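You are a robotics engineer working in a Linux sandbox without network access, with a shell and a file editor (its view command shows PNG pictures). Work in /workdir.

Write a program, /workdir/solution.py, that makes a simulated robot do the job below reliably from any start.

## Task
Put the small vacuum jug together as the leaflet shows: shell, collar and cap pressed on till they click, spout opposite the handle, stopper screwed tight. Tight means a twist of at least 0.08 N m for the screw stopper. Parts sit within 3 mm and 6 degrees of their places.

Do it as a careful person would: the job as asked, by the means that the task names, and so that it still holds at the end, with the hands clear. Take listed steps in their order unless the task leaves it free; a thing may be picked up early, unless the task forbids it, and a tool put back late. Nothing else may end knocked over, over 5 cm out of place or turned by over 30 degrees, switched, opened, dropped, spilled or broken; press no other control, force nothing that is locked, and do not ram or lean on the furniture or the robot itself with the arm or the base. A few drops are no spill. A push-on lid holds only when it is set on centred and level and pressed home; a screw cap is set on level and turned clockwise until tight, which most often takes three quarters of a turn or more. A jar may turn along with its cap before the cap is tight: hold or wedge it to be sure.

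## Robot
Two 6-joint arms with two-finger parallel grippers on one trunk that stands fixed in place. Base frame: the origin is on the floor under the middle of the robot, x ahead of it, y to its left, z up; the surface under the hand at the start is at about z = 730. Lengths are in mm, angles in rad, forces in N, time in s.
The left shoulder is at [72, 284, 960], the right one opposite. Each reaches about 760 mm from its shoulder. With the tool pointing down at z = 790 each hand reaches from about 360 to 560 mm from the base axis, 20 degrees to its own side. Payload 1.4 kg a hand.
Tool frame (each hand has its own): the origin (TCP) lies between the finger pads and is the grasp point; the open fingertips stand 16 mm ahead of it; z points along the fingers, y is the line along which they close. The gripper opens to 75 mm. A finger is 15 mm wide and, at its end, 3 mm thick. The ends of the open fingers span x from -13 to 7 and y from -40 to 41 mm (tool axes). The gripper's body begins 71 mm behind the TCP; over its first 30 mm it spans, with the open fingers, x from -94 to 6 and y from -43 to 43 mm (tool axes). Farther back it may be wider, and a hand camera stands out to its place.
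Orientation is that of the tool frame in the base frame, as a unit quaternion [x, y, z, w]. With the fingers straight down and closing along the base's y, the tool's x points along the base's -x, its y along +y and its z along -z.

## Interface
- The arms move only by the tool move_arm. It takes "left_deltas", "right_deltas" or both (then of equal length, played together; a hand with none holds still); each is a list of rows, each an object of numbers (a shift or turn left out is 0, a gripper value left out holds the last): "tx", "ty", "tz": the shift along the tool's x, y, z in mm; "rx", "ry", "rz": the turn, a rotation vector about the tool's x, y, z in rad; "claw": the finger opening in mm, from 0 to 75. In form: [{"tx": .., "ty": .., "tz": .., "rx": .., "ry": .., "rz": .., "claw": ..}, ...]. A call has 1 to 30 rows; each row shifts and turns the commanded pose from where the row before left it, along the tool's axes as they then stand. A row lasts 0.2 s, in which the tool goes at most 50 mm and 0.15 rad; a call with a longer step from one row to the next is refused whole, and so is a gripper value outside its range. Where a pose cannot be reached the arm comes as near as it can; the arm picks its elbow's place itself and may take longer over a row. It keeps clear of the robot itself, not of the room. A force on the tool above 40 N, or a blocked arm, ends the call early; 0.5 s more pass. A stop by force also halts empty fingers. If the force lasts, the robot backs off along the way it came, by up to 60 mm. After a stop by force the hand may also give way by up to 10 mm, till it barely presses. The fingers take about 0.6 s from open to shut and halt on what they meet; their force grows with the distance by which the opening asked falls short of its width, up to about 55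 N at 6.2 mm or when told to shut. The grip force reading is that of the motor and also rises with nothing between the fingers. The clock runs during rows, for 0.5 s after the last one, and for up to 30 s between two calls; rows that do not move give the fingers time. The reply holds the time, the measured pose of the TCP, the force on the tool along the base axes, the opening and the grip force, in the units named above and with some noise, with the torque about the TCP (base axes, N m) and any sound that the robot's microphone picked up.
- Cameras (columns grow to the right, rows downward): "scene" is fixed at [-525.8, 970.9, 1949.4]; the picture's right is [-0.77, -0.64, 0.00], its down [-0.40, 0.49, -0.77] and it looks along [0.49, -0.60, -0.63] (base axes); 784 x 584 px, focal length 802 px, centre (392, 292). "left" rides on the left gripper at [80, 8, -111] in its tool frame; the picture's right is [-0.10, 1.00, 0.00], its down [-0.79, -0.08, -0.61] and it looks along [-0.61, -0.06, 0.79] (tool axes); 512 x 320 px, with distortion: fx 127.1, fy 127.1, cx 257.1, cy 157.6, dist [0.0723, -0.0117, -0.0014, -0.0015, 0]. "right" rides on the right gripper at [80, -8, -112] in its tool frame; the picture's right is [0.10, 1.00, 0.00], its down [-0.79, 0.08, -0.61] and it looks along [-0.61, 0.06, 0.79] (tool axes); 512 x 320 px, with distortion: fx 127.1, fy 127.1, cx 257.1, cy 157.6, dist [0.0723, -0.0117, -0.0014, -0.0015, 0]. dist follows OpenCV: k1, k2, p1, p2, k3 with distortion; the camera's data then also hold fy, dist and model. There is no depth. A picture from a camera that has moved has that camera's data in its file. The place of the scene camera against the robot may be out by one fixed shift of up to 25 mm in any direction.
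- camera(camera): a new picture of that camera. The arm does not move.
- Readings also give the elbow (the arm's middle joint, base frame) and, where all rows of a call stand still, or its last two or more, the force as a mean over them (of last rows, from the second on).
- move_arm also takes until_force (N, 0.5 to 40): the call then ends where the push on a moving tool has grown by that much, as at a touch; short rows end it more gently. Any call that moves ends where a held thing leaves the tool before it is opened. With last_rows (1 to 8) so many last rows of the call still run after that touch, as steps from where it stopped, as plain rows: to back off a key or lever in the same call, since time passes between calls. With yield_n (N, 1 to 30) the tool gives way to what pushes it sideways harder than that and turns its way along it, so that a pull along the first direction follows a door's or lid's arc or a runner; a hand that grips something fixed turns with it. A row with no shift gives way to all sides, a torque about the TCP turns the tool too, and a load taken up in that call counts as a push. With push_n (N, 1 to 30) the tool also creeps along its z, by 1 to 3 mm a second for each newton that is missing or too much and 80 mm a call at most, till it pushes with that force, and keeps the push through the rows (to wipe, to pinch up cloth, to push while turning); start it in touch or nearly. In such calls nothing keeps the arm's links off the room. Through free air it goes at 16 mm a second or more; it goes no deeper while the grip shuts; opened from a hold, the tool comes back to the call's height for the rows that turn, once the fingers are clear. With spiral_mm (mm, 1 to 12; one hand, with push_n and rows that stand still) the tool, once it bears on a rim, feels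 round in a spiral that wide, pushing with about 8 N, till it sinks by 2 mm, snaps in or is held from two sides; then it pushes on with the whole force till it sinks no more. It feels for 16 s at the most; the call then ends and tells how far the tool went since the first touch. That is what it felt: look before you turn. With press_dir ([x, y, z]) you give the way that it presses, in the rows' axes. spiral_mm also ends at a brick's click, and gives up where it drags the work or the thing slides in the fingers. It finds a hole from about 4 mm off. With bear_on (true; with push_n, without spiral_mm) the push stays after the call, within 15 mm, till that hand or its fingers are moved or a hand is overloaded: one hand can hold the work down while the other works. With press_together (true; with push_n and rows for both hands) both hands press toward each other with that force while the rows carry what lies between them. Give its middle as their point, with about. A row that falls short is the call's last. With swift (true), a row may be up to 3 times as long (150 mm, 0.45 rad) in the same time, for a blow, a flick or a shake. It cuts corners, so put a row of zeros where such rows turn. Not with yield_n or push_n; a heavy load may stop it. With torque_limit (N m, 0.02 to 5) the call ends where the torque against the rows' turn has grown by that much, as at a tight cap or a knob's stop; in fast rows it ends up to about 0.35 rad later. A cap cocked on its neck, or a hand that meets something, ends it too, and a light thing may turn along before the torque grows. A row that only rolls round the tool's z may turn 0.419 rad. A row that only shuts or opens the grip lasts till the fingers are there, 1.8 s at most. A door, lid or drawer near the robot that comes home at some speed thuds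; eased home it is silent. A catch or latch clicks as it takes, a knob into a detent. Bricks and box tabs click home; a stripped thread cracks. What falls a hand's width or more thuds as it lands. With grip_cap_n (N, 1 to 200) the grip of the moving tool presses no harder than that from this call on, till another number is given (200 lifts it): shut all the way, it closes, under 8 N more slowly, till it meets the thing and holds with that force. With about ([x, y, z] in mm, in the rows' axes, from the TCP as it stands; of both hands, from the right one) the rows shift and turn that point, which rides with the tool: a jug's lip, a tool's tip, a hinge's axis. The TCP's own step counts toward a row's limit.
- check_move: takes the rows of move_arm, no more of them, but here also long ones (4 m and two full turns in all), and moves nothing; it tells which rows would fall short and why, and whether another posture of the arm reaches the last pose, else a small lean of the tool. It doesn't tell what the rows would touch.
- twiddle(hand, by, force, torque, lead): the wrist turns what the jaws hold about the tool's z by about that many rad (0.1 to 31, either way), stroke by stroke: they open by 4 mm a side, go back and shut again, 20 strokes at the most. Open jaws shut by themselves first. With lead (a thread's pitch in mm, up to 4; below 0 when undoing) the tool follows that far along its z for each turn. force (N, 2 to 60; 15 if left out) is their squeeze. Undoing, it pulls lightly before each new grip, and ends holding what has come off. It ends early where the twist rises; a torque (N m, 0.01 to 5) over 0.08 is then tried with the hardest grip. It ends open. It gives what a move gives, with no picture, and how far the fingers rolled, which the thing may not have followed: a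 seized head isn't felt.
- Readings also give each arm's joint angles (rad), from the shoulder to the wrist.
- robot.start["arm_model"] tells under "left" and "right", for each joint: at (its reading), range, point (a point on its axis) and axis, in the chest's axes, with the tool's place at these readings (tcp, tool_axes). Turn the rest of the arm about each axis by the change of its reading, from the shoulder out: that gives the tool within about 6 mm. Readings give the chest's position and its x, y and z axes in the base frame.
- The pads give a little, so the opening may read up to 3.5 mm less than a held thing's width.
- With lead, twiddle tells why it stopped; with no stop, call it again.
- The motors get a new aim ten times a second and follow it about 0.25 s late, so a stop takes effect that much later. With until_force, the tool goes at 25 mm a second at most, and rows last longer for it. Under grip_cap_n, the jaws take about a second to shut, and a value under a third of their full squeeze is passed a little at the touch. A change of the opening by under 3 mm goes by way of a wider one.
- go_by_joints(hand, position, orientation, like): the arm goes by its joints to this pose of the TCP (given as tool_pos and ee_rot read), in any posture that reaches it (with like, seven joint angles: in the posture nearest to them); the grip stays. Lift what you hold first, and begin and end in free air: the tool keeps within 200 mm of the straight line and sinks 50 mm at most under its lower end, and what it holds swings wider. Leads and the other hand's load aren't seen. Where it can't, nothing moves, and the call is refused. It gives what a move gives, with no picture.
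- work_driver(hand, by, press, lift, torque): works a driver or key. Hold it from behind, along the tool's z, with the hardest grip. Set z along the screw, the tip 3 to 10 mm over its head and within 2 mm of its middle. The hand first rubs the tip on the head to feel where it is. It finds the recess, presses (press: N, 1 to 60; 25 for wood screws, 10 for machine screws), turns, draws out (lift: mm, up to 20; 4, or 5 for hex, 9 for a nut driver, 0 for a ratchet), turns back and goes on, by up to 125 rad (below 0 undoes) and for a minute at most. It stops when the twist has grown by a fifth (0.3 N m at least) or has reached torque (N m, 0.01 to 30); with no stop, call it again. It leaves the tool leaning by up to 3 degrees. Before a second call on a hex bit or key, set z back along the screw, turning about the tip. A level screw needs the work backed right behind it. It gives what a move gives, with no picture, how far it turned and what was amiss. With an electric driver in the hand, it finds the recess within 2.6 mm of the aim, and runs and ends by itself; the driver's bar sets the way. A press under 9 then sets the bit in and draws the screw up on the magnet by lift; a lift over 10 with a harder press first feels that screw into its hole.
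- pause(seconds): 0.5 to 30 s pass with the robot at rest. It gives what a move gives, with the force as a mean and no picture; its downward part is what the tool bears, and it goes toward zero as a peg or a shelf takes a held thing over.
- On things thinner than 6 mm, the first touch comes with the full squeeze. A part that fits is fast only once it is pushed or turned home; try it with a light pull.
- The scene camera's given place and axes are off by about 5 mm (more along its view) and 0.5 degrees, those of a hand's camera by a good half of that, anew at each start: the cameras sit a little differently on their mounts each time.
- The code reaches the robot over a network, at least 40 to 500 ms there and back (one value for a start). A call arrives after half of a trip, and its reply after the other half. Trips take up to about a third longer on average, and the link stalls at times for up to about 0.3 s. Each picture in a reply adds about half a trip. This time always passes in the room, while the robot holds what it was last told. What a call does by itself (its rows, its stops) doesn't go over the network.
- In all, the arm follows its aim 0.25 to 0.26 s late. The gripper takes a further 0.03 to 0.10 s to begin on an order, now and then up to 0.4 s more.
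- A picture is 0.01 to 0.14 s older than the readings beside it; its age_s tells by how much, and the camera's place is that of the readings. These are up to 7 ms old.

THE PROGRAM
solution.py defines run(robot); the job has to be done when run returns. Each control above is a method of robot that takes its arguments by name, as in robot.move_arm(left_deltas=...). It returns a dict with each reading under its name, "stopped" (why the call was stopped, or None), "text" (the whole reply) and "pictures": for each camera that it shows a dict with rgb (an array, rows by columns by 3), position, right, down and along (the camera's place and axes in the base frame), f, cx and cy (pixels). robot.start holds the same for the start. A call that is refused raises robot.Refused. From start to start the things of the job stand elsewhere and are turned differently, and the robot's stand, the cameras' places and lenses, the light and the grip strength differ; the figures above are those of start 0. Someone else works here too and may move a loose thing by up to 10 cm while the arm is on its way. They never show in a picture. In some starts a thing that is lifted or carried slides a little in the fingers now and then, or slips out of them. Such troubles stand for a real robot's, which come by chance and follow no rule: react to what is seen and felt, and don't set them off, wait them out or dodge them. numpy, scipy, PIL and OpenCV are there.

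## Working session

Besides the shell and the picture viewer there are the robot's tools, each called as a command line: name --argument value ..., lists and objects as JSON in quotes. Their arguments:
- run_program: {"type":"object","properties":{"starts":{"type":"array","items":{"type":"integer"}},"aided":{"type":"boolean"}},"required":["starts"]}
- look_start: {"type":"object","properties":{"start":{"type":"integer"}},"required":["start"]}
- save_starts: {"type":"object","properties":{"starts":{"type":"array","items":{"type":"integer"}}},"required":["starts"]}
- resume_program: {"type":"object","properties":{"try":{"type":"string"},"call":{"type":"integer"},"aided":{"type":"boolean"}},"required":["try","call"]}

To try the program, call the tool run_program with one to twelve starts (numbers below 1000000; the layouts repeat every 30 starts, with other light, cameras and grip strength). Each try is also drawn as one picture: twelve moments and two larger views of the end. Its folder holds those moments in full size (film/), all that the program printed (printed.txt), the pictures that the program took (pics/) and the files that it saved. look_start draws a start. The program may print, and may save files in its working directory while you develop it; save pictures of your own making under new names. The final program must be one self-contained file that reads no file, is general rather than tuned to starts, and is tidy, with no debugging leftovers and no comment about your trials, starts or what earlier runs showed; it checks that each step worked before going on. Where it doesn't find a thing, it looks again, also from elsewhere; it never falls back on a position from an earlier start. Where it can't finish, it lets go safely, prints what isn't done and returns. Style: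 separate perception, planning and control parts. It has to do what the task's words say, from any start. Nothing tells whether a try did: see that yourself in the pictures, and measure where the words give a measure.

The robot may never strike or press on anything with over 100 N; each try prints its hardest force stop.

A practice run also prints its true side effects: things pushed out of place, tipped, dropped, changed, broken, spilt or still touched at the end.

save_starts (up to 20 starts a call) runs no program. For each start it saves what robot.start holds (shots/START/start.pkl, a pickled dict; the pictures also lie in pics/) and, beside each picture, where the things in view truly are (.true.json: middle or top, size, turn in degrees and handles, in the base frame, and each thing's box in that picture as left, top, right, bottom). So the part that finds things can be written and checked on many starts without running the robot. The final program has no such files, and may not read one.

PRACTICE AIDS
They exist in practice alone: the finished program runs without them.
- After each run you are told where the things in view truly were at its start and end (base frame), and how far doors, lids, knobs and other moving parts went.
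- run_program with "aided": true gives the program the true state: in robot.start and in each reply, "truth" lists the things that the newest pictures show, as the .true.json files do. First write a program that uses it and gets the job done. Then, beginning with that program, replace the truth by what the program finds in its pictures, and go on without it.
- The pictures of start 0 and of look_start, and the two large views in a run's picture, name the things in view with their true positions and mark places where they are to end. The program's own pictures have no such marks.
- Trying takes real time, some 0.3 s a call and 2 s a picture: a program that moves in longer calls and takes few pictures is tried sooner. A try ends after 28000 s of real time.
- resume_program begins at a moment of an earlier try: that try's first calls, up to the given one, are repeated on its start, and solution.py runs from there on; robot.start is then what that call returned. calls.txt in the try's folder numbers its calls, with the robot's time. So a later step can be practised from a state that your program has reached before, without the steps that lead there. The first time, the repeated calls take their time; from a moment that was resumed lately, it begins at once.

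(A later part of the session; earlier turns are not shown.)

```bash
cd /workdir && sed -n 244,292p src/a_model.py; cat src/c_fit.py
```

```text
                           0 * a + 3], 1) for r, z in self.outer[1:-1]]
        return np.vstack(rings + [self.lug_balls[::2]])


def behind_balls(balls, points, eye):
    """Whether any ball (x, y, z, radius) lies between a point and the eye."""
    if not len(balls) or not len(points):
        return np.zeros(len(points), bool)
    ray, centres = points - eye, balls[:, :3] - eye
    length = np.linalg.norm(ray, axis=1)[:, None]
    along = ray @ centres.T / length
    miss = (centres ** 2).sum(1) - along ** 2
    return ((miss < balls[:, 3] ** 2) & (along > 0) & (along < length)).any(1)


SHAPES = {
    "foot": Shape("black", [
        (0, 0, 0, 0), (54, 0, 1, 1), (54, 12, 1, 0.5), (49, 12, 0, 0), (49, 19, 0, 0), (47.6, 22.8, 0.7, 0),
        (46, 23, 0.4, 0.7), (46, 12, 0, 0), (31, 12, 0, 0), (31, 19, 0.2, 0), (28, 19, 0.1, 0.2),
        (28, 12, 0, 0), (0, 12, 0, 0)]),
    "buffer": Shape("red", [
        (20.6, 0, 0.5, 0), (27, 0.3, 1, 0.8), (27, 15.6, 1, 0.4), (20.6, 16, 0.6, 0.8)]),
    "liner": Shape("metal", [
        (0, 0, 0, 0), (19, 0, 0.5, 0), (19, 10, 0, 0), (32, 13, 0, 0), (40, 22, 0.8, 0), (40, 90.4, 0.8, 0),
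        (21.2, 118.3, 0.3, 0.2), (21, 150, 0.9, 0.4), (17.3, 150, 0.7, 0.8), (17.3, 100, 0, 0), (0, 100, 0, 0)]),
    "shell": Shape("metal", [
        (50.5, 0, 0, 0), (53.5, 0, 1, 0.7), (47.8, 96.4, 0.9, 0), (28, 131, 0, 0), (29.6, 131.5, 0.6, 0.3),
        (29.6, 133.5, 0.8, 0.4), (25.8, 134, 0, 0), (25.8, 148, 0.9, 0.5), (22.5, 148, 0.9, 0.6),
        (22.5, 130, 0.2, 0), (45, 96, 0, 0)],
        [(53, 96, 6), (80, 94, 6), (91, 84, 6), (91, 45, 6), (82, 34, 6), (56, 32, 6)]),
    "seal": Shape("white", [
        (22, 0, 0.4, 0), (25.4, 0, 0.7, 0.8), (25.5, 10, 1, 1), (17, 10, 1, 1), (17.2, 6, 0.7, 0), (22, 6, 0, 0)]),
    "collar": Shape("black", [
        (27, 0, 0, 0), (29.5, 0, 1, 0.6), (29.6, 41, 1, 0.6), (22.5, 41, 0.4, 0.6), (22.5, 29, 0, 0),
        (17.3, 29, 0.5, 0.5), (17.3, 20, 0, 0), (27, 20, 0, 0)],
        [(29, 32, 8), (43, 38, 3)], [(27.5, 10.5, 41), (46, 3, 40.3), (29, 5, 19)]),
    "infuser": Shape("metal", [
        (0, 0, 0, 0), (15.7, 0, 0.8, 0.3), (15.8, 54, 0, 0), (20.4, 54, 0.7, 0.4), (20.5, 56, 0.7, 0.6),
        (16, 56, 0, 0), (16, 80, 0.7, 0.2), (13.3, 80, 0.9, 0.8), (13.3, 2, 0, 0), (0, 2, 0, 0)]),
    "stopper": Shape("black", [
        (0, 0, 0, 0), (21, 0, 0.7, 0.2), (21, 8, 0, 0), (27, 8, 0.9, 0.9), (27, 25.5, 0.8, 0),
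        (25.8, 27, 1, 0.4), (0, 27, 0, 0)]),
    "cap": Shape("metal", [
        (0, 0, 0, 0), (30, 0, 0.8, 0.6), (30, 10.8, 1, 0.8), (20, 15, 0.7, 0.4), (0, 15, 0, 0)]),
}

RAILS = np.array([[(30.5, 4.4, 41), (43.5, 4.0, 39.8)], [(29.5, 9.8, 41), (44.5, 4.6, 39.7)]])  # edges on one side of the spout




def edge_maps(picture, bins=8):
    """For each direction of an edge's normal, how clearly (0 to 1) each pixel shows such an edge."""
    gx, gy = (cv2.Sobel(picture.smooth, cv2.CV_32F, *order) / 8 for order in ((1, 0), (0, 1)))
    xx, xy, yy = (gx * gx).sum(2), (gx * gy).sum(2), (gy * gy).sum(2)
    angles = np.arange(bins) * np.pi / bins
    across = np.sqrt(np.maximum([c * c * xx + 2 * c * s * xy + s * s * yy
                                 for c, s in zip(np.cos(angles), np.sin(angles))], 0))
    clear = np.maximum(across - 1.5 * np.roll(across, bins // 2, 0), 0)
    return (clear / (clear + 6 + 0.5 * cv2.blur(np.sqrt(xx + yy), (5, 5)))).astype(np.float32) * 1.5


TINTS = {  # by colour: a measure of linear light that is higher on such a part than round it
    "red": lambda light: (light[..., 0] - light[..., 1]) / (np.abs(light[..., 0] + light[..., 1]) + 0.006),
    "black": lambda light: -light[..., 0] - 0.5 * light[..., 1],
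    "white": lambda light: light[..., 2],
}


def hidden(picture, points, own=None):
    """Which world points the arms, or parts other than `own`, hide from the camera."""
    eye = picture.frame[0].p
    mask = behind_balls(picture.arms, points, eye)
    for name, pose in picture.poses.items():
        if name != own:
            shape = SHAPES[name]
            bound = np.append(pose.apply([0, 0, shape.height / 2]), shape.bound + 3)
            near = ~mask & behind_balls(bound[None], points + 200 * unit(points - eye), eye)
            if near.any():
                mask[near] = shape.hides(pose.local(points[near]), pose.local(eye))
    return mask


class Outline:
    """The outline that a part should have in a picture, and how the filter's errors move it."""

    def __init__(self, picture, name, pose, G=0, body=True, lug=False):
        camera, G_camera = picture.frame
        self.name, self.picture, self.pose = name, picture, pose
        self.G = G - carry_twist(pose.p - camera.p) @ G_camera
        shape, eye = SHAPES[name], pose.local(camera.p)
        self.scale = picture.focal[0] / np.linalg.norm(eye - UP * shape.height / 2)
        pieces = [shape.body_outline] * body + [shape.lug_outline] * lug
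        points, tangents, outward, weights, ids = (
            np.concatenate(f) for f in zip(*(piece(eye, max(1.5, 1.5 / self.scale)) for piece in pieces)))
        points = pose.apply(points)
        keep = picture.shows(camera.local(points))
        keep[keep] = ~hidden(picture, points[keep], name)
        self.share = weights[keep].sum() / max(weights.sum(), 1e-6)
        self.points, self.weights, self.ids = points[keep], weights[keep], ids[keep]
        self.pixels = picture.project(camera.local(self.points))
        flow = picture.project(camera.local(self.points[:, None] + 0.1 * np.eye(3))) - self.pixels[:, None]
        flow = np.concatenate([flow, np.cross((self.points - pose.p)[:, :, None], flow, axis=1)], 1) / 0.1
        along, out = (np.einsum("nk,nkp->np", v[keep] @ pose.R.T, flow[:, :3]) for v in (tangents, outward))
        normals = unit(along[:, ::-1] * [1, -1])
        self.normals = normals * np.where((normals * out).sum(1) < 0, -1, 1)[:, None]
        self.rows = np.einsum("nkp,np->nk", flow, self.normals)
        self.drift = flow.sum(0).T / max(len(flow), 1)

    @property
    def usable(self):
        return len(self.points) >= 14 and self.share > 0.12

    def likeness(self, shifts):
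        """How well the picture's edges bear the outline out (0 to 1), for each shift in pixels."""
        maps = self.picture.edges
        few = slice(None, None, 1 + len(self.points) // 200)
        bins = np.round(np.arctan2(*self.normals[few].T[::-1]) / np.pi * len(maps)).astype(int) % len(maps)
        at = np.clip(np.round(self.pixels[few] + shifts[:, None]).astype(int), 0, self.picture.size - 1)
        return maps[bins, at[..., 1], at[..., 0]] @ self.weights[few] / self.weights[few].sum()

    def matches(self, reach, count=4):
        """The best few (likeness, shift) within so many pixels."""
        steps = np.arange(-reach, reach + 1)
        shifts = np.stack(np.meshgrid(steps, steps), -1).reshape(-1, 2)
        score = self.likeness(shifts).reshape(len(steps), -1).astype(np.float32)
        peaks = np.flatnonzero(score >= cv2.dilate(score, np.ones((5, 5))))
        return [(score.flat[i], shifts[i]) for i in peaks[np.argsort(-score.flat[peaks])[:count]]]

    def darkness(self):
        """For each point, how much darker (-1 to 1) it is just inside the outline than just outside."""
        inside, outside = self.picture.light_at(self.pixels[:, None] + [[-1.3], [1.3]] * self.normals[:, None])[..., 0].T
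        return (outside - inside) / (np.abs(outside) + np.abs(inside) + 0.02)

    def room(self):
        """How far inward and outward an edge can lie before it belongs to a neighbouring line."""
        apart = self.pixels - self.pixels[:, None]
        across = (apart * self.normals[:, None]).sum(2)
        rival = (((apart ** 2).sum(2) - across ** 2 < 1.2) & (self.ids != self.ids[:, None])
                 & (self.weights > 0.35) & (np.abs(self.normals @ self.normals.T) > 0.8))
        return [side * np.maximum(0.5 * np.where(rival & (side * across > 0.7), side * across, 99).min(1, keepdims=True), 0.6)
                for side in (-1, 1)]

    def offsets(self, reach):
        """Distance from each outline point to the edge in the picture, and that edge's clearness."""
        steps = np.arange(-reach - 1, reach + 1.01, 0.5)
        strip = self.picture.light_at(self.pixels[:, None] + steps[:, None] * self.normals[:, None])
        gain = 116 * np.maximum(strip.mean(1, keepdims=True), 0.004) ** -0.545
        rise = (strip[:, 2:] - strip[:, :-2]) * gain
        slope = np.linalg.norm(rise, axis=2)
        colour, edge = SHAPES[self.name].colour, self.ids < CREASE
        if colour in TINTS:
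            tint = np.pad(TINTS[colour](strip), ((0, 0), (1, 1)), "edge")
            slope[edge] *= np.where(tint[edge, 4:] < tint[edge, :-4], 1, 0.3)
        left, middle, right, steps = slope[:, :-2], slope[:, 1:-1], slope[:, 2:], steps[2:-2]
        score = np.where((middle >= left) & (middle > right), middle * np.exp(-0.8 * (steps / reach) ** 2), 0)
        score[(steps < self.room[0]) | (steps > self.room[1])] = 0
        best = np.arange(len(score)), score.argmax(1)
        offset = steps[best[1]] + 0.25 * (left - right)[best] / np.minimum((left - 2 * middle + right)[best], -1e-6)
        grey = 255 * np.maximum(strip.mean((1, 2)), 0) ** 0.455
        return np.where(score[best] > 0, offset, 0), np.clip((middle[best] - 2.2) / (2.5 + 0.1 * grey), 0, 1) * (score[best] > 0)

    def evidence(self, reach):
        """Information and pull on the part's twist against the camera, from the edges near by."""
        offset, clear = self.offsets(reach)
        rims = self.ids[:, None] == np.unique(self.ids)
        A = np.hstack([self.rows, self.normals, np.ones((len(offset), 1)), rims])
        slack = np.diag(1 / np.r_[[30] * 3, [0.3] * 3, 0.12, 0.12, 0.25, [0.2] * rims.shape[1]] ** 2)
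        residual = offset
        for width in (reach, reach / 3, reach / 4):
            w = self.weights * clear / (1 + (residual / width) ** 2) ** 2 / 0.6 ** 2
            H, pull = (A.T * w) @ A, (A.T * w) @ offset
            residual = offset - A @ np.linalg.solve(H + slack + np.diag(np.r_[[1] * 3, [1e3] * 3, np.zeros(len(H) - 6)]), pull)
        self.support = np.average(clear * (np.abs(offset) < 1), weights=self.weights)
        mixed = H[:6, 6:] @ np.linalg.inv((H + slack)[6:, 6:])
        H, pull = H[:6, :6] - mixed @ H[6:, :6], pull[:6] - mixed @ pull[6:]
        soften = np.linalg.inv(np.eye(6) + H * np.array([0.1] * 3 + [0.15 * DEG] * 2 + [0.8 * DEG]) ** 2)
        return soften @ H, soften @ pull


def stage(world, picture):
    """Notes in the picture where the filter now has its camera, the parts and the arms."""
    picture.frame = world.camera_frame(picture)
    picture.poses = {name: world.frame(name, picture.joints)[0] for name in world.parent}
    picture.arms = np.vstack([world.arm_balls(hand, picture.joints[hand], picture.gaps[hand],
                                              seen_from_hand=hand == picture.camera) for hand in HANDS])


def outlines(world, picture, names):
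    """The usable outlines of the named parts, at the filter's present state."""
    stage(world, picture)
    found = [Outline(picture, name, *world.frame(name, picture.joints), lug=world.lug_found(name)) for name in names]
    return [outline for outline in found if outline.usable]


def agreeing_shifts(world, shown):
    """Pairs outlines with matches in the picture so that all of them fit the filter's errors."""
    A = np.vstack([o.drift @ o.G for o in shown])
    S = A @ world.P @ A.T
    S += np.diag(0.7 ** 2 + 0.03 ** 2 * np.diag(S))
    beam = [(0.0, [], np.zeros(0))]
    for k, outline in enumerate(shown):
        here = [2 * k, 2 * k + 1]
        reach = int(min(3.5 * np.sqrt(S[here, here].max()) + 1, 45))
        worth = min(len(outline.points), 120) / 3
        options, grown = outline.matches(reach), list(beam)
        for score, used, shifts in beam:
            gain = np.linalg.solve(S[np.ix_(used, used)], S[np.ix_(used, here)]).T if used else np.zeros((2, 0))
            spread = S[np.ix_(here, here)] - gain @ S[np.ix_(used, here)]
            for likeness, shift in options:
                miss = shift - gain @ shifts
                cost = miss @ np.linalg.solve(spread, miss) / 2 + np.log(np.linalg.det(spread)) / 2
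                grown.append((score + worth * (likeness - LEAST_LIKENESS) - cost, used + here, np.r_[shifts, shift]))
        beam = sorted(grown, key=lambda b: -b[0])[:40]
    _, used, shifts = beam[0]
    return {shown[i // 2].name: shift for i, shift in zip(used[::2], shifts.reshape(-1, 2))}


LEAST_LIKENESS = 0.2


def fit_picture(world, picture, names, fine=True):
    """Updates the filter with a picture. Gives, for each part in view, how well it was borne out.

    The outlines are first matched as wholes; only the fine fit goes on to their single edges.
    """
    shown = outlines(world, picture, names)
    verdict = {outline.name: (0.0, outline.share) for outline in shown}
    reaches = [None, None] + [3, 2, 1.5, 1.5] * fine

    def evidence(turn):
        nonlocal shown
        if turn:
            shown = outlines(world, picture, list(verdict) if turn == 1 else [o.name for o in shown])
        information, pull = np.zeros_like(world.P), np.zeros(len(world.x))
        if reaches[turn] is None and shown:
            shifts = agreeing_shifts(world, shown)
            shown = [outline for outline in shown if outline.name in shifts]
        for outline in shown:
            if reaches[turn] is None:
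                H, b = outline.drift.T @ outline.drift, outline.drift.T @ shifts[outline.name]
            else:
                H, b = outline.evidence(reaches[turn])
                verdict[outline.name] = outline.support, outline.share
            information += outline.G.T @ H @ outline.G
            pull += outline.G.T @ b
        return information, pull

    world.update(evidence, len(reaches))
    for outline in shown:
        if outline.name in world.votes and verdict[outline.name][0] > 0.25:
            world.vote(outline.name, lug_votes(outline))
        elif outline.name == "collar" and world.parent["collar"] == picture.camera and verdict["collar"][0] > 0.25:
            turn = spout_turn(picture, outline.pose)
            world.turn("collar", turn if abs(turn) > 3.5 * DEG else turn / 2)
    return verdict


def lug_votes(outline):
    """For each turn of a part about its axis, how well the picture bears out its handle or spout."""
    votes = np.zeros(len(LUG_TURNS))
    for k, turn in enumerate(LUG_TURNS):
        lug = Outline(outline.picture, outline.name, outline.pose @ Pose(R=rot(UP * turn)), body=False, lug=True)
        if len(lug.points):
            votes[k] = (lug.darkness() - 0.12).sum()
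    return votes


def spout_turn(picture, pose):
    """How far the collar is turned from a pose, by the edges of its spout's two rails as seen from above."""
    camera, turns = picture.frame[0], np.arange(-18, 19) * DEG
    eye, ends = pose.local(camera.p), np.concatenate([RAILS, RAILS * [1, -1, 1]])
    if eye[2] - RAILS[0, 0, 2] < 0.3 * np.hypot(*eye[:2]):
        return 0.0
    across = unit(np.cross(ends[:, 1] - ends[:, 0], UP))
    pairs = np.array([np.linspace(ends[:, 0], ends[:, 1], 8) + side * across for side in (-1, 1)])
    points = np.stack([pairs @ rot(UP * turn).T for turn in turns], 1).reshape(-1, 3)
    behind, cover = points + 200 * unit(points - eye), SHAPES["collar"].cover
    near, within = (crosses(profile, behind, eye).reshape(2, len(turns), 8, 4, 1) for profile in (cover, cover * 0.9 + [0, 2]))
    pixels = picture.project(camera.local(pose.apply(points)))
    a, b = np.maximum(picture.light_at(pixels[None]), 0).reshape(2, len(turns), 8, 4, 3)
    step = (b - a) / (a + b + 0.012) * (within.all(0) | ~near.any(0))
    step /= np.linalg.norm(step, axis=3, keepdims=True) + 0.35
    return turns[np.argmax(np.linalg.norm(step.mean(1), axis=2).sum(1) + 0.12 * (np.abs(turns) < 3.5 * DEG))]
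```

```bash
cd /workdir && cat src/d_find.py
```

```text
REGION = np.array([[130, -680], [830, 680]])


def table_points(picture, height, step):
    """The points within the region, so high above the table, that every `step`th pixel shows; and those pixels."""
    pixels = np.mgrid[4:picture.size[0] - 4:step, 4:picture.size[1] - 4:step].reshape(2, -1).T
    lens = np.column_stack([np.diag(picture.focal), picture.centre])
    rays = cv2.undistortPoints(pixels[:, None].astype(float), np.vstack([lens, UP]), picture.dist)[:, 0]
    camera = picture.frame[0]
    rays = np.column_stack([rays, np.ones(len(rays))]) @ camera.R.T
    points = camera.p + rays * (TABLE + height - camera.p[2]) / np.minimum(rays[:, 2:], -1e-6)
    inside = ((points[:, :2] > REGION[0]) & (points[:, :2] < REGION[1])).all(1)
    return points[inside], pixels[inside]


def colour_maps(picture):
    """How much (0 to 1) each pixel looks like the table's wood, and like each colour of part."""
    points, pixels = table_points(picture, 0, 6)
    pixels = pixels[(np.abs(points[:, :2] - [400, 0]) < [220, 450]).all(1)]
    sample = picture.smooth[pixels[:, 1], pixels[:, 0]] if len(pixels) > 20 else picture.smooth.reshape(-1, 3)
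    warmth = sample[:, 0] - sample[:, 2]
    wood = np.median(sample[warmth >= np.median(warmth)], 0)
    r, g, b = np.moveaxis(np.log((picture.smooth + 8) / (wood + 8)), 2, 0)
    pale, red, dark, dim = np.clip([(b - r - 0.25 * np.minimum(r, 0) - 0.1) / 0.25, (r - g - 0.15) / 0.25,
                                    (-r - 0.45) / 0.4, -r / 0.5], 0, 1).astype(np.float32)
    pale *= 1 - red
    return {"wood": (1 - np.maximum(pale, red)) * (1 - 0.4 * dark), "red": red,
            "black": np.maximum(dark * (0.6 + 0.4 * pale) * (1 - red), 0.5 * pale * dim),
            "white": pale * (1 - dim), "metal": pale * (1 - dark)}


class Template:
    """What a part at a pose would show in a picture: its edges, its colour, and wood round its bottom.

    A rough template takes no heed of what hides the part, and puts up with a pixel's error.
    """

    CUES = ((3.0, 0.45, 1.0), (1.0, 0.5, 0.85), (1.5, 0.6, 0.95))  # worth, level that tells nothing, best level

    def __init__(self, picture, name, pose, rough=False):
        camera, shape = picture.frame[0], SHAPES[name]
        self.picture, self.rough, eye = picture, rough, pose.local(camera.p)
        self.pixel = np.linalg.norm(eye - UP * shape.height / 2) / picture.focal[0]
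        self.worth = np.clip((2 * shape.bound / self.pixel - 8) / 20, 0, 1.5)
        edge, tangents, outward, weights, ids = shape.body_outline(eye, max(shape.bound / (6 if rough else 12), 1.5 * self.pixel))
        along = np.subtract(*(picture.project(camera.local(pose.apply(points))) for points in (edge + tangents, edge)))
        bins = np.round(np.arctan2(along[:, 0], -along[:, 1]) / np.pi * len(picture.edges)).astype(int) % len(picture.edges)

        skin, normals, shown = shape.skin(eye)
        if shape.colour == "metal":
            shown = shown * np.clip(3 * normals @ pose.R[2], 1e-3, 1)
        skin = skin[np.searchsorted(np.cumsum(shown), (np.arange(24) + 0.5) / 24 * shown.sum())]

        sight = unit(edge - eye)
        ground = edge + max(4, 2.5 * self.pixel) * unit(outward - sight * (outward * sight).sum(1)[:, None])
        low = (ids < CREASE) & (pose.apply(edge)[:, 2] < TABLE + 45) & ~crosses(shape.profile, ground + 200 * sight, eye)

        self.cues = []
        for points, w, layers in (edge, weights, bins), (skin, np.ones(len(skin)), shape.colour), (ground[low], np.ones(low.sum()), "wood"):
            points = pose.apply(points)
            seen = np.ones(len(points), bool) if rough else picture.shows(camera.local(points)) & ~hidden(picture, points, name)
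            self.cues.append((camera.local(points[seen]).astype(np.float32), w[seen] / max(w.sum(), 1e-6),
                              layers if isinstance(layers, str) else layers[seen]))

    def scores(self, shifts):
        """How much the picture speaks for the part (above 0) or against it, at each shift from the pose.

        It speaks against it only as far as it shows wood there, for something unknown may hide the part.
        """
        picture, total, level = self.picture, np.zeros(len(shifts)), 0
        moved = (shifts @ picture.frame[0].R)[:, None].astype(np.float32)
        edges = picture.wide_edges if self.rough else picture.edges
        for (points, w, layers), (worth, neutral, best) in zip(self.cues, self.CUES):
            if len(points):
                u, v = np.clip(np.round(picture.project(points + moved)).astype(int), 0, picture.size - 1).T
                level = w @ (picture.colours[layers][v, u] if isinstance(layers, str) else edges[layers[:, None], v, u]) / w.sum()
                total += worth * w.sum() * np.log((np.minimum(level, best) + 0.1) / (neutral + 0.1))
        return self.worth * np.where(total > 0, total, total * level)

    def best(self, reach):
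        """The highest score within so many mm of the pose, and the shift that has it."""
        steps = np.linspace(-reach, reach, 3 + 2 * min(int(reach / (0.7 * self.pixel)), 10))
        shifts = np.stack(np.meshgrid(steps, steps, [0]), -1).reshape(-1, 3)
        scores = self.scores(shifts)
        return scores.max(), shifts[scores.argmax()]


def likely_poses(picture, name, rest, count=4):
    """The places on the table where the picture may show a part that rests in this attitude, with their scores."""
    middle = rest.apply(UP * SHAPES[name].height / 2)
    points, _ = table_points(picture, middle[2] - TABLE, 2)
    cells = np.round(unit(points - picture.frame[0].p)[:, :2] / 0.25).astype(int) @ [1, 100]
    scores = np.zeros(len(points))
    for cell in np.unique(cells):
        here = points[cells == cell]
        template = Template(picture, name, rest.shifted(here.mean(0) - middle), rough=True)
        if template.worth > 0.15:
            scores[cells == cell] = template.scores(here - here.mean(0)) / template.worth
    found = []
    while len(found) < count and scores.max(initial=0) > 0:
        point = points[scores.argmax()]
        score, shift = Template(picture, name, rest.shifted(point - middle)).best(8)
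        found.append((score, rest.shifted(point + shift - middle)))
        scores[np.linalg.norm(points - point, axis=1) < 35] = 0
    return [(score, pose) for score, pose in found if score > 0.2]


class Lead(NamedTuple):
    """A place where one picture may show a part. The pose is kept in the camera's frame."""

    name: str
    picture: Picture
    seen: Pose
    rest: Pose

    @property
    def pose(self):
        """The pose on the table, by what is now known of the camera."""
        camera, middle = self.picture.frame[0], UP * SHAPES[self.name].height / 2
        ray = (camera @ self.seen).apply(middle) - camera.p
        return self.rest.shifted(camera.p + ray * (self.rest.apply(middle)[2] - camera.p[2]) / ray[2] - self.rest.apply(middle))


class Search:
    """Finds the missing parts in a growing album of pictures, and drops parts that the album speaks against.

    A first match may be wrong, so with each new picture the filter goes back and takes in the whole album anew.
    """

    SURE = 2.0

    def __init__(self, world):
        self.world, self.album, self.leads = world, [], []
        self.before, self.found, self.dropped = world.memory(), {}, set()

    def add(self, picture):
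        world = self.world
        self.album.append(picture)
        self.refit()
        picture.colours = colour_maps(picture)
        picture.wide_edges = np.array([cv2.blur(cv2.dilate(layer, np.ones((3, 3))), (3, 3)) for layer in picture.edges])
        for name in world.loose():
            if self.score(name, world.pose(name), 5) < -self.SURE:
                world.forget(name)
                self.found.pop(name, None)
                self.dropped.add(name)
        self.restage()
        for name in world.missing():
            rest = standing([0, 0])
            self.leads += [Lead(name, picture, picture.frame[0].inv() @ pose, rest) for _, pose in likely_poses(picture, name, rest)]
        while self.accept():
            self.restage()

    def refit(self, fine=False):
        """Fits the album, beginning with the pictures that show most parts found in others."""
        world = self.world
        world.recall(self.before)
        for name in self.dropped:
            world.forget(name)
        for lead in self.found.values():
            self.tie(lead)

        def links(picture):
            return sum(outline.share for outline in outlines(world, picture, list(world.parent))
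                       if outline.name not in self.found or self.found[outline.name].picture is not picture)

        album = sorted(self.album, key=links, reverse=True)
        for closely, picture in itertools.product((False, True)[:1 + fine], album):
            fit_picture(world, picture, list(world.parent), closely)
        self.restage()

    def next_place(self):
        """Where to look from near by: at the best lead that is left, or else where the table was seen least."""
        if self.leads:
            return self.leads.pop(0).pose.p
        points = np.mgrid[200:750:50, -450:600:50, TABLE:TABLE + 1].reshape(3, -1).T + 15 * UP
        seen = DICE.uniform(0, 0.2, len(points)) + cdist(points[:, :2], self.world.known).min(1) / 600 if len(self.world.known) else 0
        for picture in self.album:
            local = picture.frame[0].local(points)
            seen = seen + (picture.shows(local) & ~hidden(picture, points)) * picture.focal[0] / np.linalg.norm(local, axis=1)
        return points[seen.argmin()]

    def restage(self):
        for picture in self.album:
            stage(self.world, picture)

    def score(self, name, pose, reach=8):
        return sum(Template(picture, name, pose).best(reach)[0] for picture in self.album)

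    def vacant(self, lead):
        middles = {name: self.world.pose(name).apply(UP * SHAPES[name].height / 2) for name in self.world.parent}
        middle, radius = lead.pose.apply(UP * SHAPES[lead.name].height / 2), SHAPES[lead.name].radius
        return all(np.linalg.norm((other - middle)[:2]) > 0.7 * (radius + SHAPES[name].radius) for name, other in middles.items())

    def accept(self):
        """Takes in the parts whose leads are clearly better than any other part at that place."""
        world, missing = self.world, self.world.missing()
        self.leads = [lead for lead in self.leads if lead.name in missing and self.vacant(lead)]
        rated = sorted(((self.score(lead.name, lead.pose), lead) for lead in self.leads), key=lambda r: -r[0])
        self.leads = [lead for score, lead in rated if score > -self.SURE / 2]
        for score, lead in rated:
            if score > self.SURE and all(score > self.score(other, standing(lead.pose.p)) + self.SURE / 2
                                         for other in missing if other != lead.name):
                self.found[lead.name] = lead
                self.tie(lead)
                for picture in sorted(self.album, key=lambda p: p is not lead.picture):
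                    fit_picture(world, picture, [lead.name], fine=False)
                return True
        return False

    def tie(self, lead):
        """Puts a part into the filter, with its place tied to the camera that saw it."""
        world, name = self.world, lead.name
        stage(world, lead.picture)
        world.put_on_table(name, lead.pose, 60, lug_known=False)
        outline = Outline(lead.picture, name, *world.frame(name, lead.picture.joints))
        tie = outline.drift @ outline.G
        world.update(lambda _: (tie.T @ tie, np.zeros(len(world.x))), 1)
```

```bash
cd /workdir && cat src/e_plan.py
```

```text
# ======================================================================================
# Planning
# ======================================================================================

class Trouble(Exception):
    """A step did not work; the job looks again and tries anew."""


PINCH = np.array([-1.0, 0.0, 9.0])


def tool_turn(azimuth, pitch):
    """Fingers down and leaning by `pitch` toward `azimuth`, closing level and across it."""
    return rot(UP * azimuth) @ rot([0, -pitch, 0]) @ np.diag([-1.0, 1.0, -1.0])


def pinching(point, azimuth, pitch):
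    turn = tool_turn(azimuth, pitch)
    return Pose(point - turn @ PINCH, turn)


def reachable(world, hand, tool, slack=2.5 * DEG):
    """The joint readings for a pose, if it leaves the joints some room."""
    q = world.reading_for(hand, tool)
    return q if q is not None and world.kin[hand].slack(q) > slack else None


def ball_gap(a, b):
    return (cdist(a[:, :3], b[:, :3]) - a[:, 3:] - b[:, 3]).min() if len(a) and len(b) else np.inf


def body_gap(base, balls):
    """The gap from balls to the robot's crossbeam and to the post that bears the shoulder at `base`."""
    x, y, z = (balls[:, :3] - base * [1, 0, 1]).T
    solids = [x - 90, np.abs(y) - 423, np.abs(z + 94) - 25], [np.hypot(x, y - base[1]) - 43, z - 77]
    return min((np.linalg.norm(np.maximum(beyond, 0), axis=0) - balls[:, 3]).min() for beyond in solids)


def bulk_balls(gap):
    """The few large balls by which the robot keeps its hand off its own body."""
    fingers = [(-2, side * (gap / 2 + y), z, 27) for side in (-1, 1) for y, z in ((0, 0), (15, -50))]
    return np.array([(86, 0, -123, 35), (-60, 0, -78, 83)] + fingers)


class Room:
    """What one arm, with its load, has to keep clear of."""

    def __init__(self, world, hand, gap=None, other=True):
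        self.world, self.hand = world, hand
        self.gripper = gripper_balls(world.gaps[hand] if gap is None else gap)
        self.things = {name: world.pose(name) for name in world.parent if world.root(name) != hand}
        self.load = np.vstack([np.zeros((0, 4))] + [placed(world.relative(name, hand), SHAPES[name].balls())
                                                    for name in world.parent if world.root(name) == hand])
        self.bulk = np.vstack([self.load, bulk_balls(world.gaps[hand] if gap is None else gap)])
        self.other = world.arm_balls(OTHER[hand]) if other else np.zeros((0, 4))
        self.floor = TABLE + max([SHAPES[name].height + 15 for name in SHAPES if name not in world.parent], default=0)
        self.field = ConvexHull(np.vstack([world.known, [(-200, 700), (-200, -700), (250, 600), (250, -600), (440, 300), (440, -300)]])).equations

    def clearance(self, q, touching=None):
        """The least gap round the arm. Fingers and load may meet the table and the parts in `touching`.

        Other things may stand beyond the field of the parts, so the hand leaves it only high up.
        """
        kin, (tool, points, _) = self.world.kin[self.hand], self.world.true_chain(self.hand, Joints(q))
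        balls = np.vstack([placed(tool, np.vstack([self.load, self.gripper])), link_balls(points)])
        body = len(self.load) + FINGER_BALLS
        firm = balls if touching is None else balls[body:]
        least = min((firm[:, 2] - firm[:, 3])[:-LINK_BALLS].min() - self.floor, ball_gap(balls, self.other) - 10,
                    body_gap(kin.base, placed(kin.forward(q), self.bulk)) - 2,
                    self.inside(balls[balls[:, 2] - balls[:, 3] < TABLE + 300]))
        for name, pose in self.things.items():
            some, shape = firm if name in (touching or ()) else balls, SHAPES[name]
            local = pose.local(some[:, :3])
            near = np.linalg.norm(local - UP * shape.height / 2, axis=1) - some[:, 3] < shape.bound + min(least, 60)
            if near.any():
                least = min(least, (shape.distance(local[near]) - some[near, 3]).min())
        return least

    def inside(self, balls):
        beyond = (balls[:, :2] @ self.field[:, :2].T + self.field[:, 2]).max(1)
        return np.min(75 + 0.45 * (balls[:, 2] - TABLE) - beyond - balls[:, 3], initial=np.inf)

    def raised(self, q, height):
        """The posture with the tool so much higher; it leans where the wrist's range ends."""
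        kin = self.world.kin[self.hand]
        tool = kin.forward(q).shifted(UP * height)
        inward = unit((kin.base - tool.p) * [1, 1, 0])
        for shift in range(0, 200, 20):
            high = kin.inverse(tool.shifted(inward * shift))
            if high is not None and high[2] > kin.limits[2, 0] + 5 * DEG:
                return np.clip(high, kin.limits[:, 0] + 3 * DEG, kin.limits[:, 1] - 3 * DEG)
        return q

    def path(self, goal, margin=22):
        """Postures to pass on a free way from here to the goal, as low as can be; None if none is found."""
        start = self.world.joints[self.hand].q
        ends = [(q, self.clearance(q) - 1.5) for q in (start, goal)]

        def free(a, b):
            count = 2 + int(sweep(a, b) / 18)
            return all(self.clearance(q) >= min(margin, *(gap + 0.15 * sweep(q, end) for end, gap in ends))
                       for q in np.linspace(a, b, count)[np.argsort(np.arange(count) * 0.618 % 1)])

        rise = self.world.tool(self.hand, Joints(goal)).p[2] - self.world.tool(self.hand).p[2]
        tries = [[]] + [[self.raised(start, h + max(rise, 0)), self.raised(goal, h + max(-rise, 0))]
                        for h in (0, 25, 50, 90, 130, 180, 240, 300)]
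        for _ in range(120):
            a, b = (self.raised(q, DICE.uniform(0, 250)) for q in (start, goal))
            via = self.raised((a + b) / 2 + DICE.normal(0, [0.4, 0.4, 0.4, 0.2, 0.2, 0.2]), 0)
            tries.append([a, via, b])
        for vias in tries:
            way = [start] + vias + [goal]
            if all(self.clearance(q) > min(ends[0][1], ends[1][1], margin) for q in vias) and all(map(free, way, way[1:])):
                return way[1:]
        return None


def sweep(a, b):
    """About how far the hand goes between two postures."""
    return np.linalg.norm((a - b) * [480, 480, 350, 250, 200, 130])


def parked(world, hand):
    """A posture that is high, drawn back and turned to the arm's own side."""
    kin = world.kin[hand]
    return np.array([0.7 * np.sign(kin.base[1]) * kin.signs[0], -0.25, 1.6, 1.2, np.pi / 2, 0.0])


def survey_postures(world, hand):
    """High postures from which the hand's camera sweeps its half of the table, outside first."""
    base = world.kin[hand].base
    side, found = np.sign(base[1]), []
    for reach, swing, spin, pitch in (300, 20, 0, 25), (370, -15, -35, 10), (330, -50, 30, 30):
        point = np.append(base[:2] + reach * rot(UP * side * swing * DEG)[:2, 0], TABLE + 235)
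        found.append(reachable(world, hand, pinching(point, side * (swing + spin) * DEG, pitch * DEG)))
    return [q for q in found if q is not None]


def viewpoints(world, hand, points, across=None, keep_off=np.zeros((0, 4)), distance=150, elevation=20 * DEG):
    """A few free postures from which the hand's camera sees the points from near by, the best first.

    The view is best at right angles to `across`; the arm stays away from the balls `keep_off`.
    """
    room, mount, kin = Room(world, hand), world.mount[hand], world.kin[hand]
    room.other = np.vstack([room.other, keep_off])
    middle, count = points.mean(0), 1500
    azimuth = heading(kin.base - middle) + DICE.uniform(-2.0, 2.0, count)
    height = np.clip(elevation + DICE.normal(0, 14 * DEG, count), 2 * DEG, 70 * DEG)
    far = distance * np.exp(np.abs(DICE.normal(0, 0.5, count)))
    ways = np.stack([np.cos(azimuth) * np.cos(height), np.sin(azimuth) * np.cos(height), np.sin(height)], 1)
    costs = 2 * np.log(far / distance) + ((height - elevation) / (25 * DEG)) ** 2
    if across is not None:
        costs += 1.5 * (unit(ways[:, :2]) @ unit(across[:2])) ** 2
    best = [(np.inf, None)] * 4
    for k in np.argsort(costs):
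        if costs[k] > best[-1][0]:
            break
        for _ in range(4):
            sight = unit(mount.R @ [DICE.uniform(-0.9, 0.9), DICE.uniform(-0.65, -0.25), 1])
            normal = np.cross(sight, -ways[k])
            turn = rot(ways[k] * DICE.uniform(-np.pi, np.pi)) @ rot(unit(normal) * np.arccos(-sight @ ways[k]))
            eye = middle + ways[k] * far[k]
            tool = Pose(eye - turn @ mount.p, turn)
            rough = kin.inverse(tool)
            if rough is None or kin.slack(rough) < 0 or (q := reachable(world, hand, tool, 5 * DEG)) is None:
                continue
            cost = costs[k] + sweep(q, world.joints[hand].q) / 1500
            if cost < best[-1][0] and room.clearance(q) > 25:
                view = (tool @ mount).local(points)
                blocked = behind_balls(np.vstack([placed(tool, room.gripper[:-5]), room.other]), points, eye)
                cost += 3 * np.mean(blocked | ~world.lens[hand].shows(view, 12)) + 2 * np.mean(screened(room, middle, eye))
                best = sorted(best + [(cost, q)], key=lambda b: b[0])[:-1]
    return [q for _, q in best if q is not None]


def screened(room, point, eye):
    """Whether parts that stand apart from a point hide its surroundings from the eye."""
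    points = point + 25 * np.vstack([np.eye(3), -np.eye(3)])
    mask = np.zeros(len(points), bool)
    for name, pose in room.things.items():
        if np.linalg.norm((pose.p - point)[:2]) > 30:
            mask |= SHAPES[name].hides(pose.local(points), pose.local(eye))
    return mask


PITCHES = np.array([-20, -10, 0, 10, 20, 27, 34, 40, 45, 49, 53, 59, 65]) * DEG
TURNS = np.arange(24) * 15 * DEG
RELAY_COST, MOVE_JUG_COST = 4.0, 8.0


class Move(NamedTuple):
    """One way to take a part from where it stands to a goal."""

    hand: str
    azimuth: float
    pitch: float
    goal: Pose


def grasp(name, pose, azimuth, pitch):
    """The tool's pose for holding an upright part; the fingers' lowest corners are at its `tip` height.

    Far parts are taken by the very ends of the fingers: the steepest pitches stand for ever shorter grips.
    """
    shift = rot(UP * azimuth) @ [-np.interp(pitch / DEG, [45, 53, 65], [0, 5, 17]), PARTS[name].aside, 0]
    pitch = min(pitch, 53 * DEG)
    height = PARTS[name].tip + max(8 * np.sin(pitch), -12 * np.sin(pitch)) + 7 * np.cos(pitch)
    return pinching(pose.apply(UP * height) + shift, azimuth, pitch)


def opening(name):
    return min(OPEN, PARTS[name].width + (16 if PARTS[name].aside else 26))


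def posture_cost(world, hand, q, pitch, exact):
    """Stretched or folded arms and steep grips are less exact, which counts most on the jug."""
    if q is None:
        return np.inf
    stretch, cramp = max(0, 85 - q[2] / DEG) / 20, max(0, 12 - world.kin[hand].slack(q) / DEG) / 6
    if exact:
        near = max(0, 310 - np.linalg.norm((world.kin[hand].forward(q).p - world.kin[hand].base)[:2])) / 50
        return (pitch / (30 * DEG)) ** 2 + stretch ** 2 + 0.15 * stretch ** 4 + cramp ** 2 + near ** 2
    return 0.3 * ((pitch / (30 * DEG)) ** 2 + stretch ** 2 + cramp ** 2)


def rough_costs(world, point, exact):
    """Costs by hand and pitch of pinching at a point with the arm pointing straight at it."""
    return np.array([[posture_cost(world, hand, reachable(world, hand, pinching(
        point, heading(point - world.kin[hand].base), min(pitch, 53 * DEG))), pitch, exact) for pitch in PITCHES] for hand in HANDS])


def grip_costs(world, name, pose, exact=False, lift=25):
    """Costs by hand, pitch and azimuth (from the pose's yaw) of holding a part there and lifting it."""
    costs = np.full((len(HANDS), len(PITCHES), len(TURNS)), np.inf)
    touching = [name] + (world.jug() if exact else [])
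    for h, hand in enumerate(HANDS):
        room = Room(world, hand, opening(name), other=False)
        room.load, room.bulk = room.load[:0], room.bulk[len(room.load):]
        if name in room.things:
            room.things[name] = pose
        for k, azimuth in enumerate(pose.yaw + TURNS):
            aside = abs(wrap(azimuth - heading(pose.p - world.kin[hand].base)))
            for p, pitch in enumerate(PITCHES if aside < 105 * DEG else ()):
                tool = grasp(name, pose, azimuth, pitch)
                q = reachable(world, hand, tool)
                if q is not None and reachable(world, hand, tool.shifted(UP * lift)) is not None:
                    gap = room.clearance(q, touching)
                    if gap > 3:
                        costs[h, p, k] = (posture_cost(world, hand, q, pitch, exact)
                                          + RELAY_COST * (exact and name == "collar" and pitch > 35 * DEG)
                                          + (aside / (60 * DEG)) ** 2 + (max(0, 22 - gap) / 9) ** 2
                                          + sum(3 * np.exp(-(sweep(q, failed) / 100) ** 2) for failed in world.failed[hand]))
    return costs


def joined(name, pick, place):
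    """Costs of whole moves, by the part's turn against the place's yaw, hand, pitch and azimuth."""
    if name == "collar":
        pick = pick + np.where(np.abs(np.sin(TURNS)) < 0.6, 2 * np.sin(TURNS) ** 2, np.inf)
    return np.array([pick + np.roll(place, -turn, 2) for turn in range(len(TURNS))])


def by_turn(costs):
    return costs.reshape(len(TURNS), -1).min(1)


def cheapest(costs, here, place):
    turn, h, p, k = np.unravel_index(costs.argmin(), costs.shape)
    return Move(HANDS[h], here.yaw + TURNS[k], PITCHES[p], place @ Pose(R=rot(UP * TURNS[turn])))


def seat_of(world, name):
    """Where a part belongs, upright and turned like the part that bears it or, the collar, against it."""
    below = world.pose(PARTS[name].on)
    return Pose(below.apply(UP * PARTS[name].seat), rot(UP * (below.yaw + np.pi * (name == "collar"))))


def headroom(world, name):
    """How far above its seat a part is clear of the jug."""
    return max(world.pose(n).p[2] + SHAPES[n].height for n in world.jug()) - seat_of(world, name).p[2]


def standing_gap(world, name, pose):
    """The gap from a part at a pose to the loose parts round it."""
    balls = placed(pose, SHAPES[name].balls())
    others = [n for n in world.parent if n != name and world.root(n) is None and (n not in world.jug() or pose.p[2] < TABLE + 5)]
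    return min([(SHAPES[n].distance(world.pose(n).local(balls[:, :3])) - balls[:, 3]).min() for n in others], default=np.inf)


def free_spots(world, name):
    """Places between the parts, so surely on the table, with room for this part; and how crowded each is."""
    hull = ConvexHull(world.known, qhull_options="QJ").equations
    low, high = world.known.min(0), world.known.max(0)
    spots = np.mgrid[low[0]:high[0]:25, low[1]:high[1]:25].reshape(2, -1).T
    spots = spots[(spots @ hull[:, :2].T + hull[:, 2]).max(1) < 5]
    gaps = np.full(len(spots), np.inf)
    for other in world.parent:
        if other != name and world.root(other) is None:
            balls = placed(world.pose(other), SHAPES[other].balls())
            gaps = np.minimum(gaps, (cdist(spots, balls[:, :2]) - balls[:, 3]).min(1) - SHAPES[name].radius)
    return [(spot, (max(0, 60 - gap) / 20) ** 2) for spot, gap in zip(spots, gaps) if gap > 18]


def plan_site(world):
    """The move of the foot to a better place for the jug, or None if it stands well enough."""
    picks = [rough_costs(world, world.pose(n).p + UP * (PARTS[n].tip + 10), False) for n in world.parent if n != "foot"]

    def cost(xy):
        place = rough_costs(world, np.append(xy, TABLE + 205), True)
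        farthest = max(np.linalg.norm(xy - world.kin[hand].base[:2]) for hand in HANDS)
        return (sum(min((pick + place).min(), min(pick.min(), 20) + place.min() + RELAY_COST) for pick in picks)
                + (max(0, farthest - 620) / 30) ** 2)

    here = world.pose("foot")
    stay, pick = cost(here.p[:2]), grip_costs(world, "foot", here)
    spots = sorted(((cost(spot) + 2 * crowding, spot) for spot, crowding in free_spots(world, "foot")), key=lambda s: s[0])
    for total, spot in spots[:25]:
        if total + MOVE_JUG_COST > stay:
            break
        costs = joined("foot", pick, grip_costs(world, "foot", standing(spot)))
        if np.isfinite(costs.min()):
            return cheapest(costs, here, standing(spot))
    return None


def turn_costs(world, name, seat):
    """What each yaw of a part on its seat costs: the shell's handle settles where the spout must point."""
    if name == "collar":
        return np.where(TURNS == 0, 0, np.inf)
    if name != "shell":
        return np.zeros(len(TURNS))
    pick = grip_costs(world, "collar", world.pose("collar"))
    place = grip_costs(world, "collar", seat.shifted(UP * PARTS["collar"].seat), True)
    collar = np.minimum(by_turn(joined("collar", pick, place)), min(pick.min(), 20) + place.min() + RELAY_COST)
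    gaps = np.array([standing_gap(world, name, seat @ Pose(R=rot(UP * turn))) for turn in TURNS])
    return np.roll(collar, len(TURNS) // 2) + (np.maximum(0, 40 - gaps) / 10) ** 2


def plan_move(world, name):
    """The next move of a part: to its seat, or to a place on the table from which that is easier.

    Gives the move and whether it ends on the seat.
    """
    here, seat = world.pose(name), seat_of(world, name)
    pick, place = grip_costs(world, name, here), grip_costs(world, name, seat, True, headroom(world, name) + 14)
    turned = turn_costs(world, name, seat)
    direct = joined(name, pick, place) + turned[:, None, None, None]
    best = direct.min(), cheapest(direct, here, seat), True
    if best[0] > pick.min() + place.min() + turned.min() + RELAY_COST:
        spots = []
        for spot, crowding in free_spots(world, name):
            put = rough_costs(world, np.append(spot, TABLE + PARTS[name].tip + 10), False)
            spots.append(((pick.min(2) + put).min() + (put + place.min(2)).min() + crowding, spot))
        for _, spot in sorted(spots, key=lambda s: s[0])[:6]:
            put = grip_costs(world, name, standing(spot))
            onward = [(by_turn(joined(name, np.roll(put, -turn, 2), place)) + turned).min()
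                      + (np.inf if standing_gap(world, name, standing(spot, TURNS[turn])) < 15 else 0)
                      for turn in range(len(TURNS))]
            costs = joined(name, pick, put) + np.array(onward)[:, None, None, None] + RELAY_COST / 2
            best = min(best, (costs.min(), cheapest(costs, here, standing(spot)), False), key=lambda b: b[0])
    if not np.isfinite(best[0]):
        raise Trouble("no arm can bring the %s to its place" % name)
    return best[1:]


def plan_regrip(world, name, pose):
    """How to grip a part at a pose on the jug, so that it can be set right on its seat."""
    pose, seat = Pose(pose.p, rot(UP * pose.yaw)), seat_of(world, name)
    goal = seat if name == "collar" else Pose(seat.p, pose.R)
    costs = joined(name, grip_costs(world, name, pose, True), grip_costs(world, name, goal, True))[:1]
    if not np.isfinite(costs.min()):
        raise Trouble("no arm can grip the %s on the jug" % name)
    return cheapest(costs, pose, goal)


def plan_set_aside(world, name, hand):
    """A free place near by where the hand can stand the part that it holds."""
    here, hold, base = world.pose(name), world.relative(hand, name), world.kin[hand].base[:2]
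    room = Room(world, hand, opening(name), other=False)
    spots = sorted(free_spots(world, name), key=lambda s: s[1] + np.linalg.norm(s[0] - here.p[:2]) / 150)
    for least, (spot, _), turn in itertools.product((15, 4), spots, np.array([0, 25, -25, 50, -50, 80, -80]) * DEG):
        goal = standing(spot, here.yaw + heading(spot - base) - heading(here.p[:2] - base) + turn)
        q = reachable(world, hand, goal @ hold, 5 * DEG)
        if (q is not None and reachable(world, hand, (goal @ hold).shifted(UP * 20)) is not None
                and min(room.clearance(q, [name]), standing_gap(world, name, goal)) > least):
            return goal
    raise Trouble("there is no place to put the %s down" % name)


def stopper_grasp(world, azimuth, pitch, height=0.0):
    return grasp("stopper", seat_of(world, "stopper").shifted(UP * height), azimuth, pitch)


def plan_strokes(world):
    """The hand, the pitch and a wide clockwise run of azimuths with which the stopper can be turned."""
    seat, best = seat_of(world, "stopper"), (np.inf, None)
    for hand, pitch in itertools.product(HANDS, PITCHES):
        room = Room(world, hand, opening("stopper"), other=False)
        azimuths = heading(seat.p - world.kin[hand].base) + np.arange(80, -81, -10) * DEG
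        costs, lifts = np.full(len(azimuths), np.inf), np.zeros(len(azimuths))
        for k, tool in enumerate(stopper_grasp(world, azimuth, pitch) for azimuth in azimuths):
            q = reachable(world, hand, tool, 4 * DEG)
            if q is not None and reachable(world, hand, tool.shifted(UP * 12)) is not None and room.clearance(q, world.jug()) > 8:
                costs[k] = posture_cost(world, hand, q, pitch, True)
                lifts[k] = np.inf if reachable(world, hand, tool.shifted(UP * 34)) is None else 0
        for first, end in itertools.combinations(range(len(azimuths) + 1), 2):
            if end - first > 3:
                cost = (costs[first:end].mean() + costs[first:end].max()) / 2 + 60 / (end - first) + lifts[(first + end) // 2]
                best = min(best, (cost, (hand, pitch, azimuths[first:end])), key=lambda b: b[0])
    if best[1] is None:
        raise Trouble("no arm can turn the stopper")
    return best[1]
```

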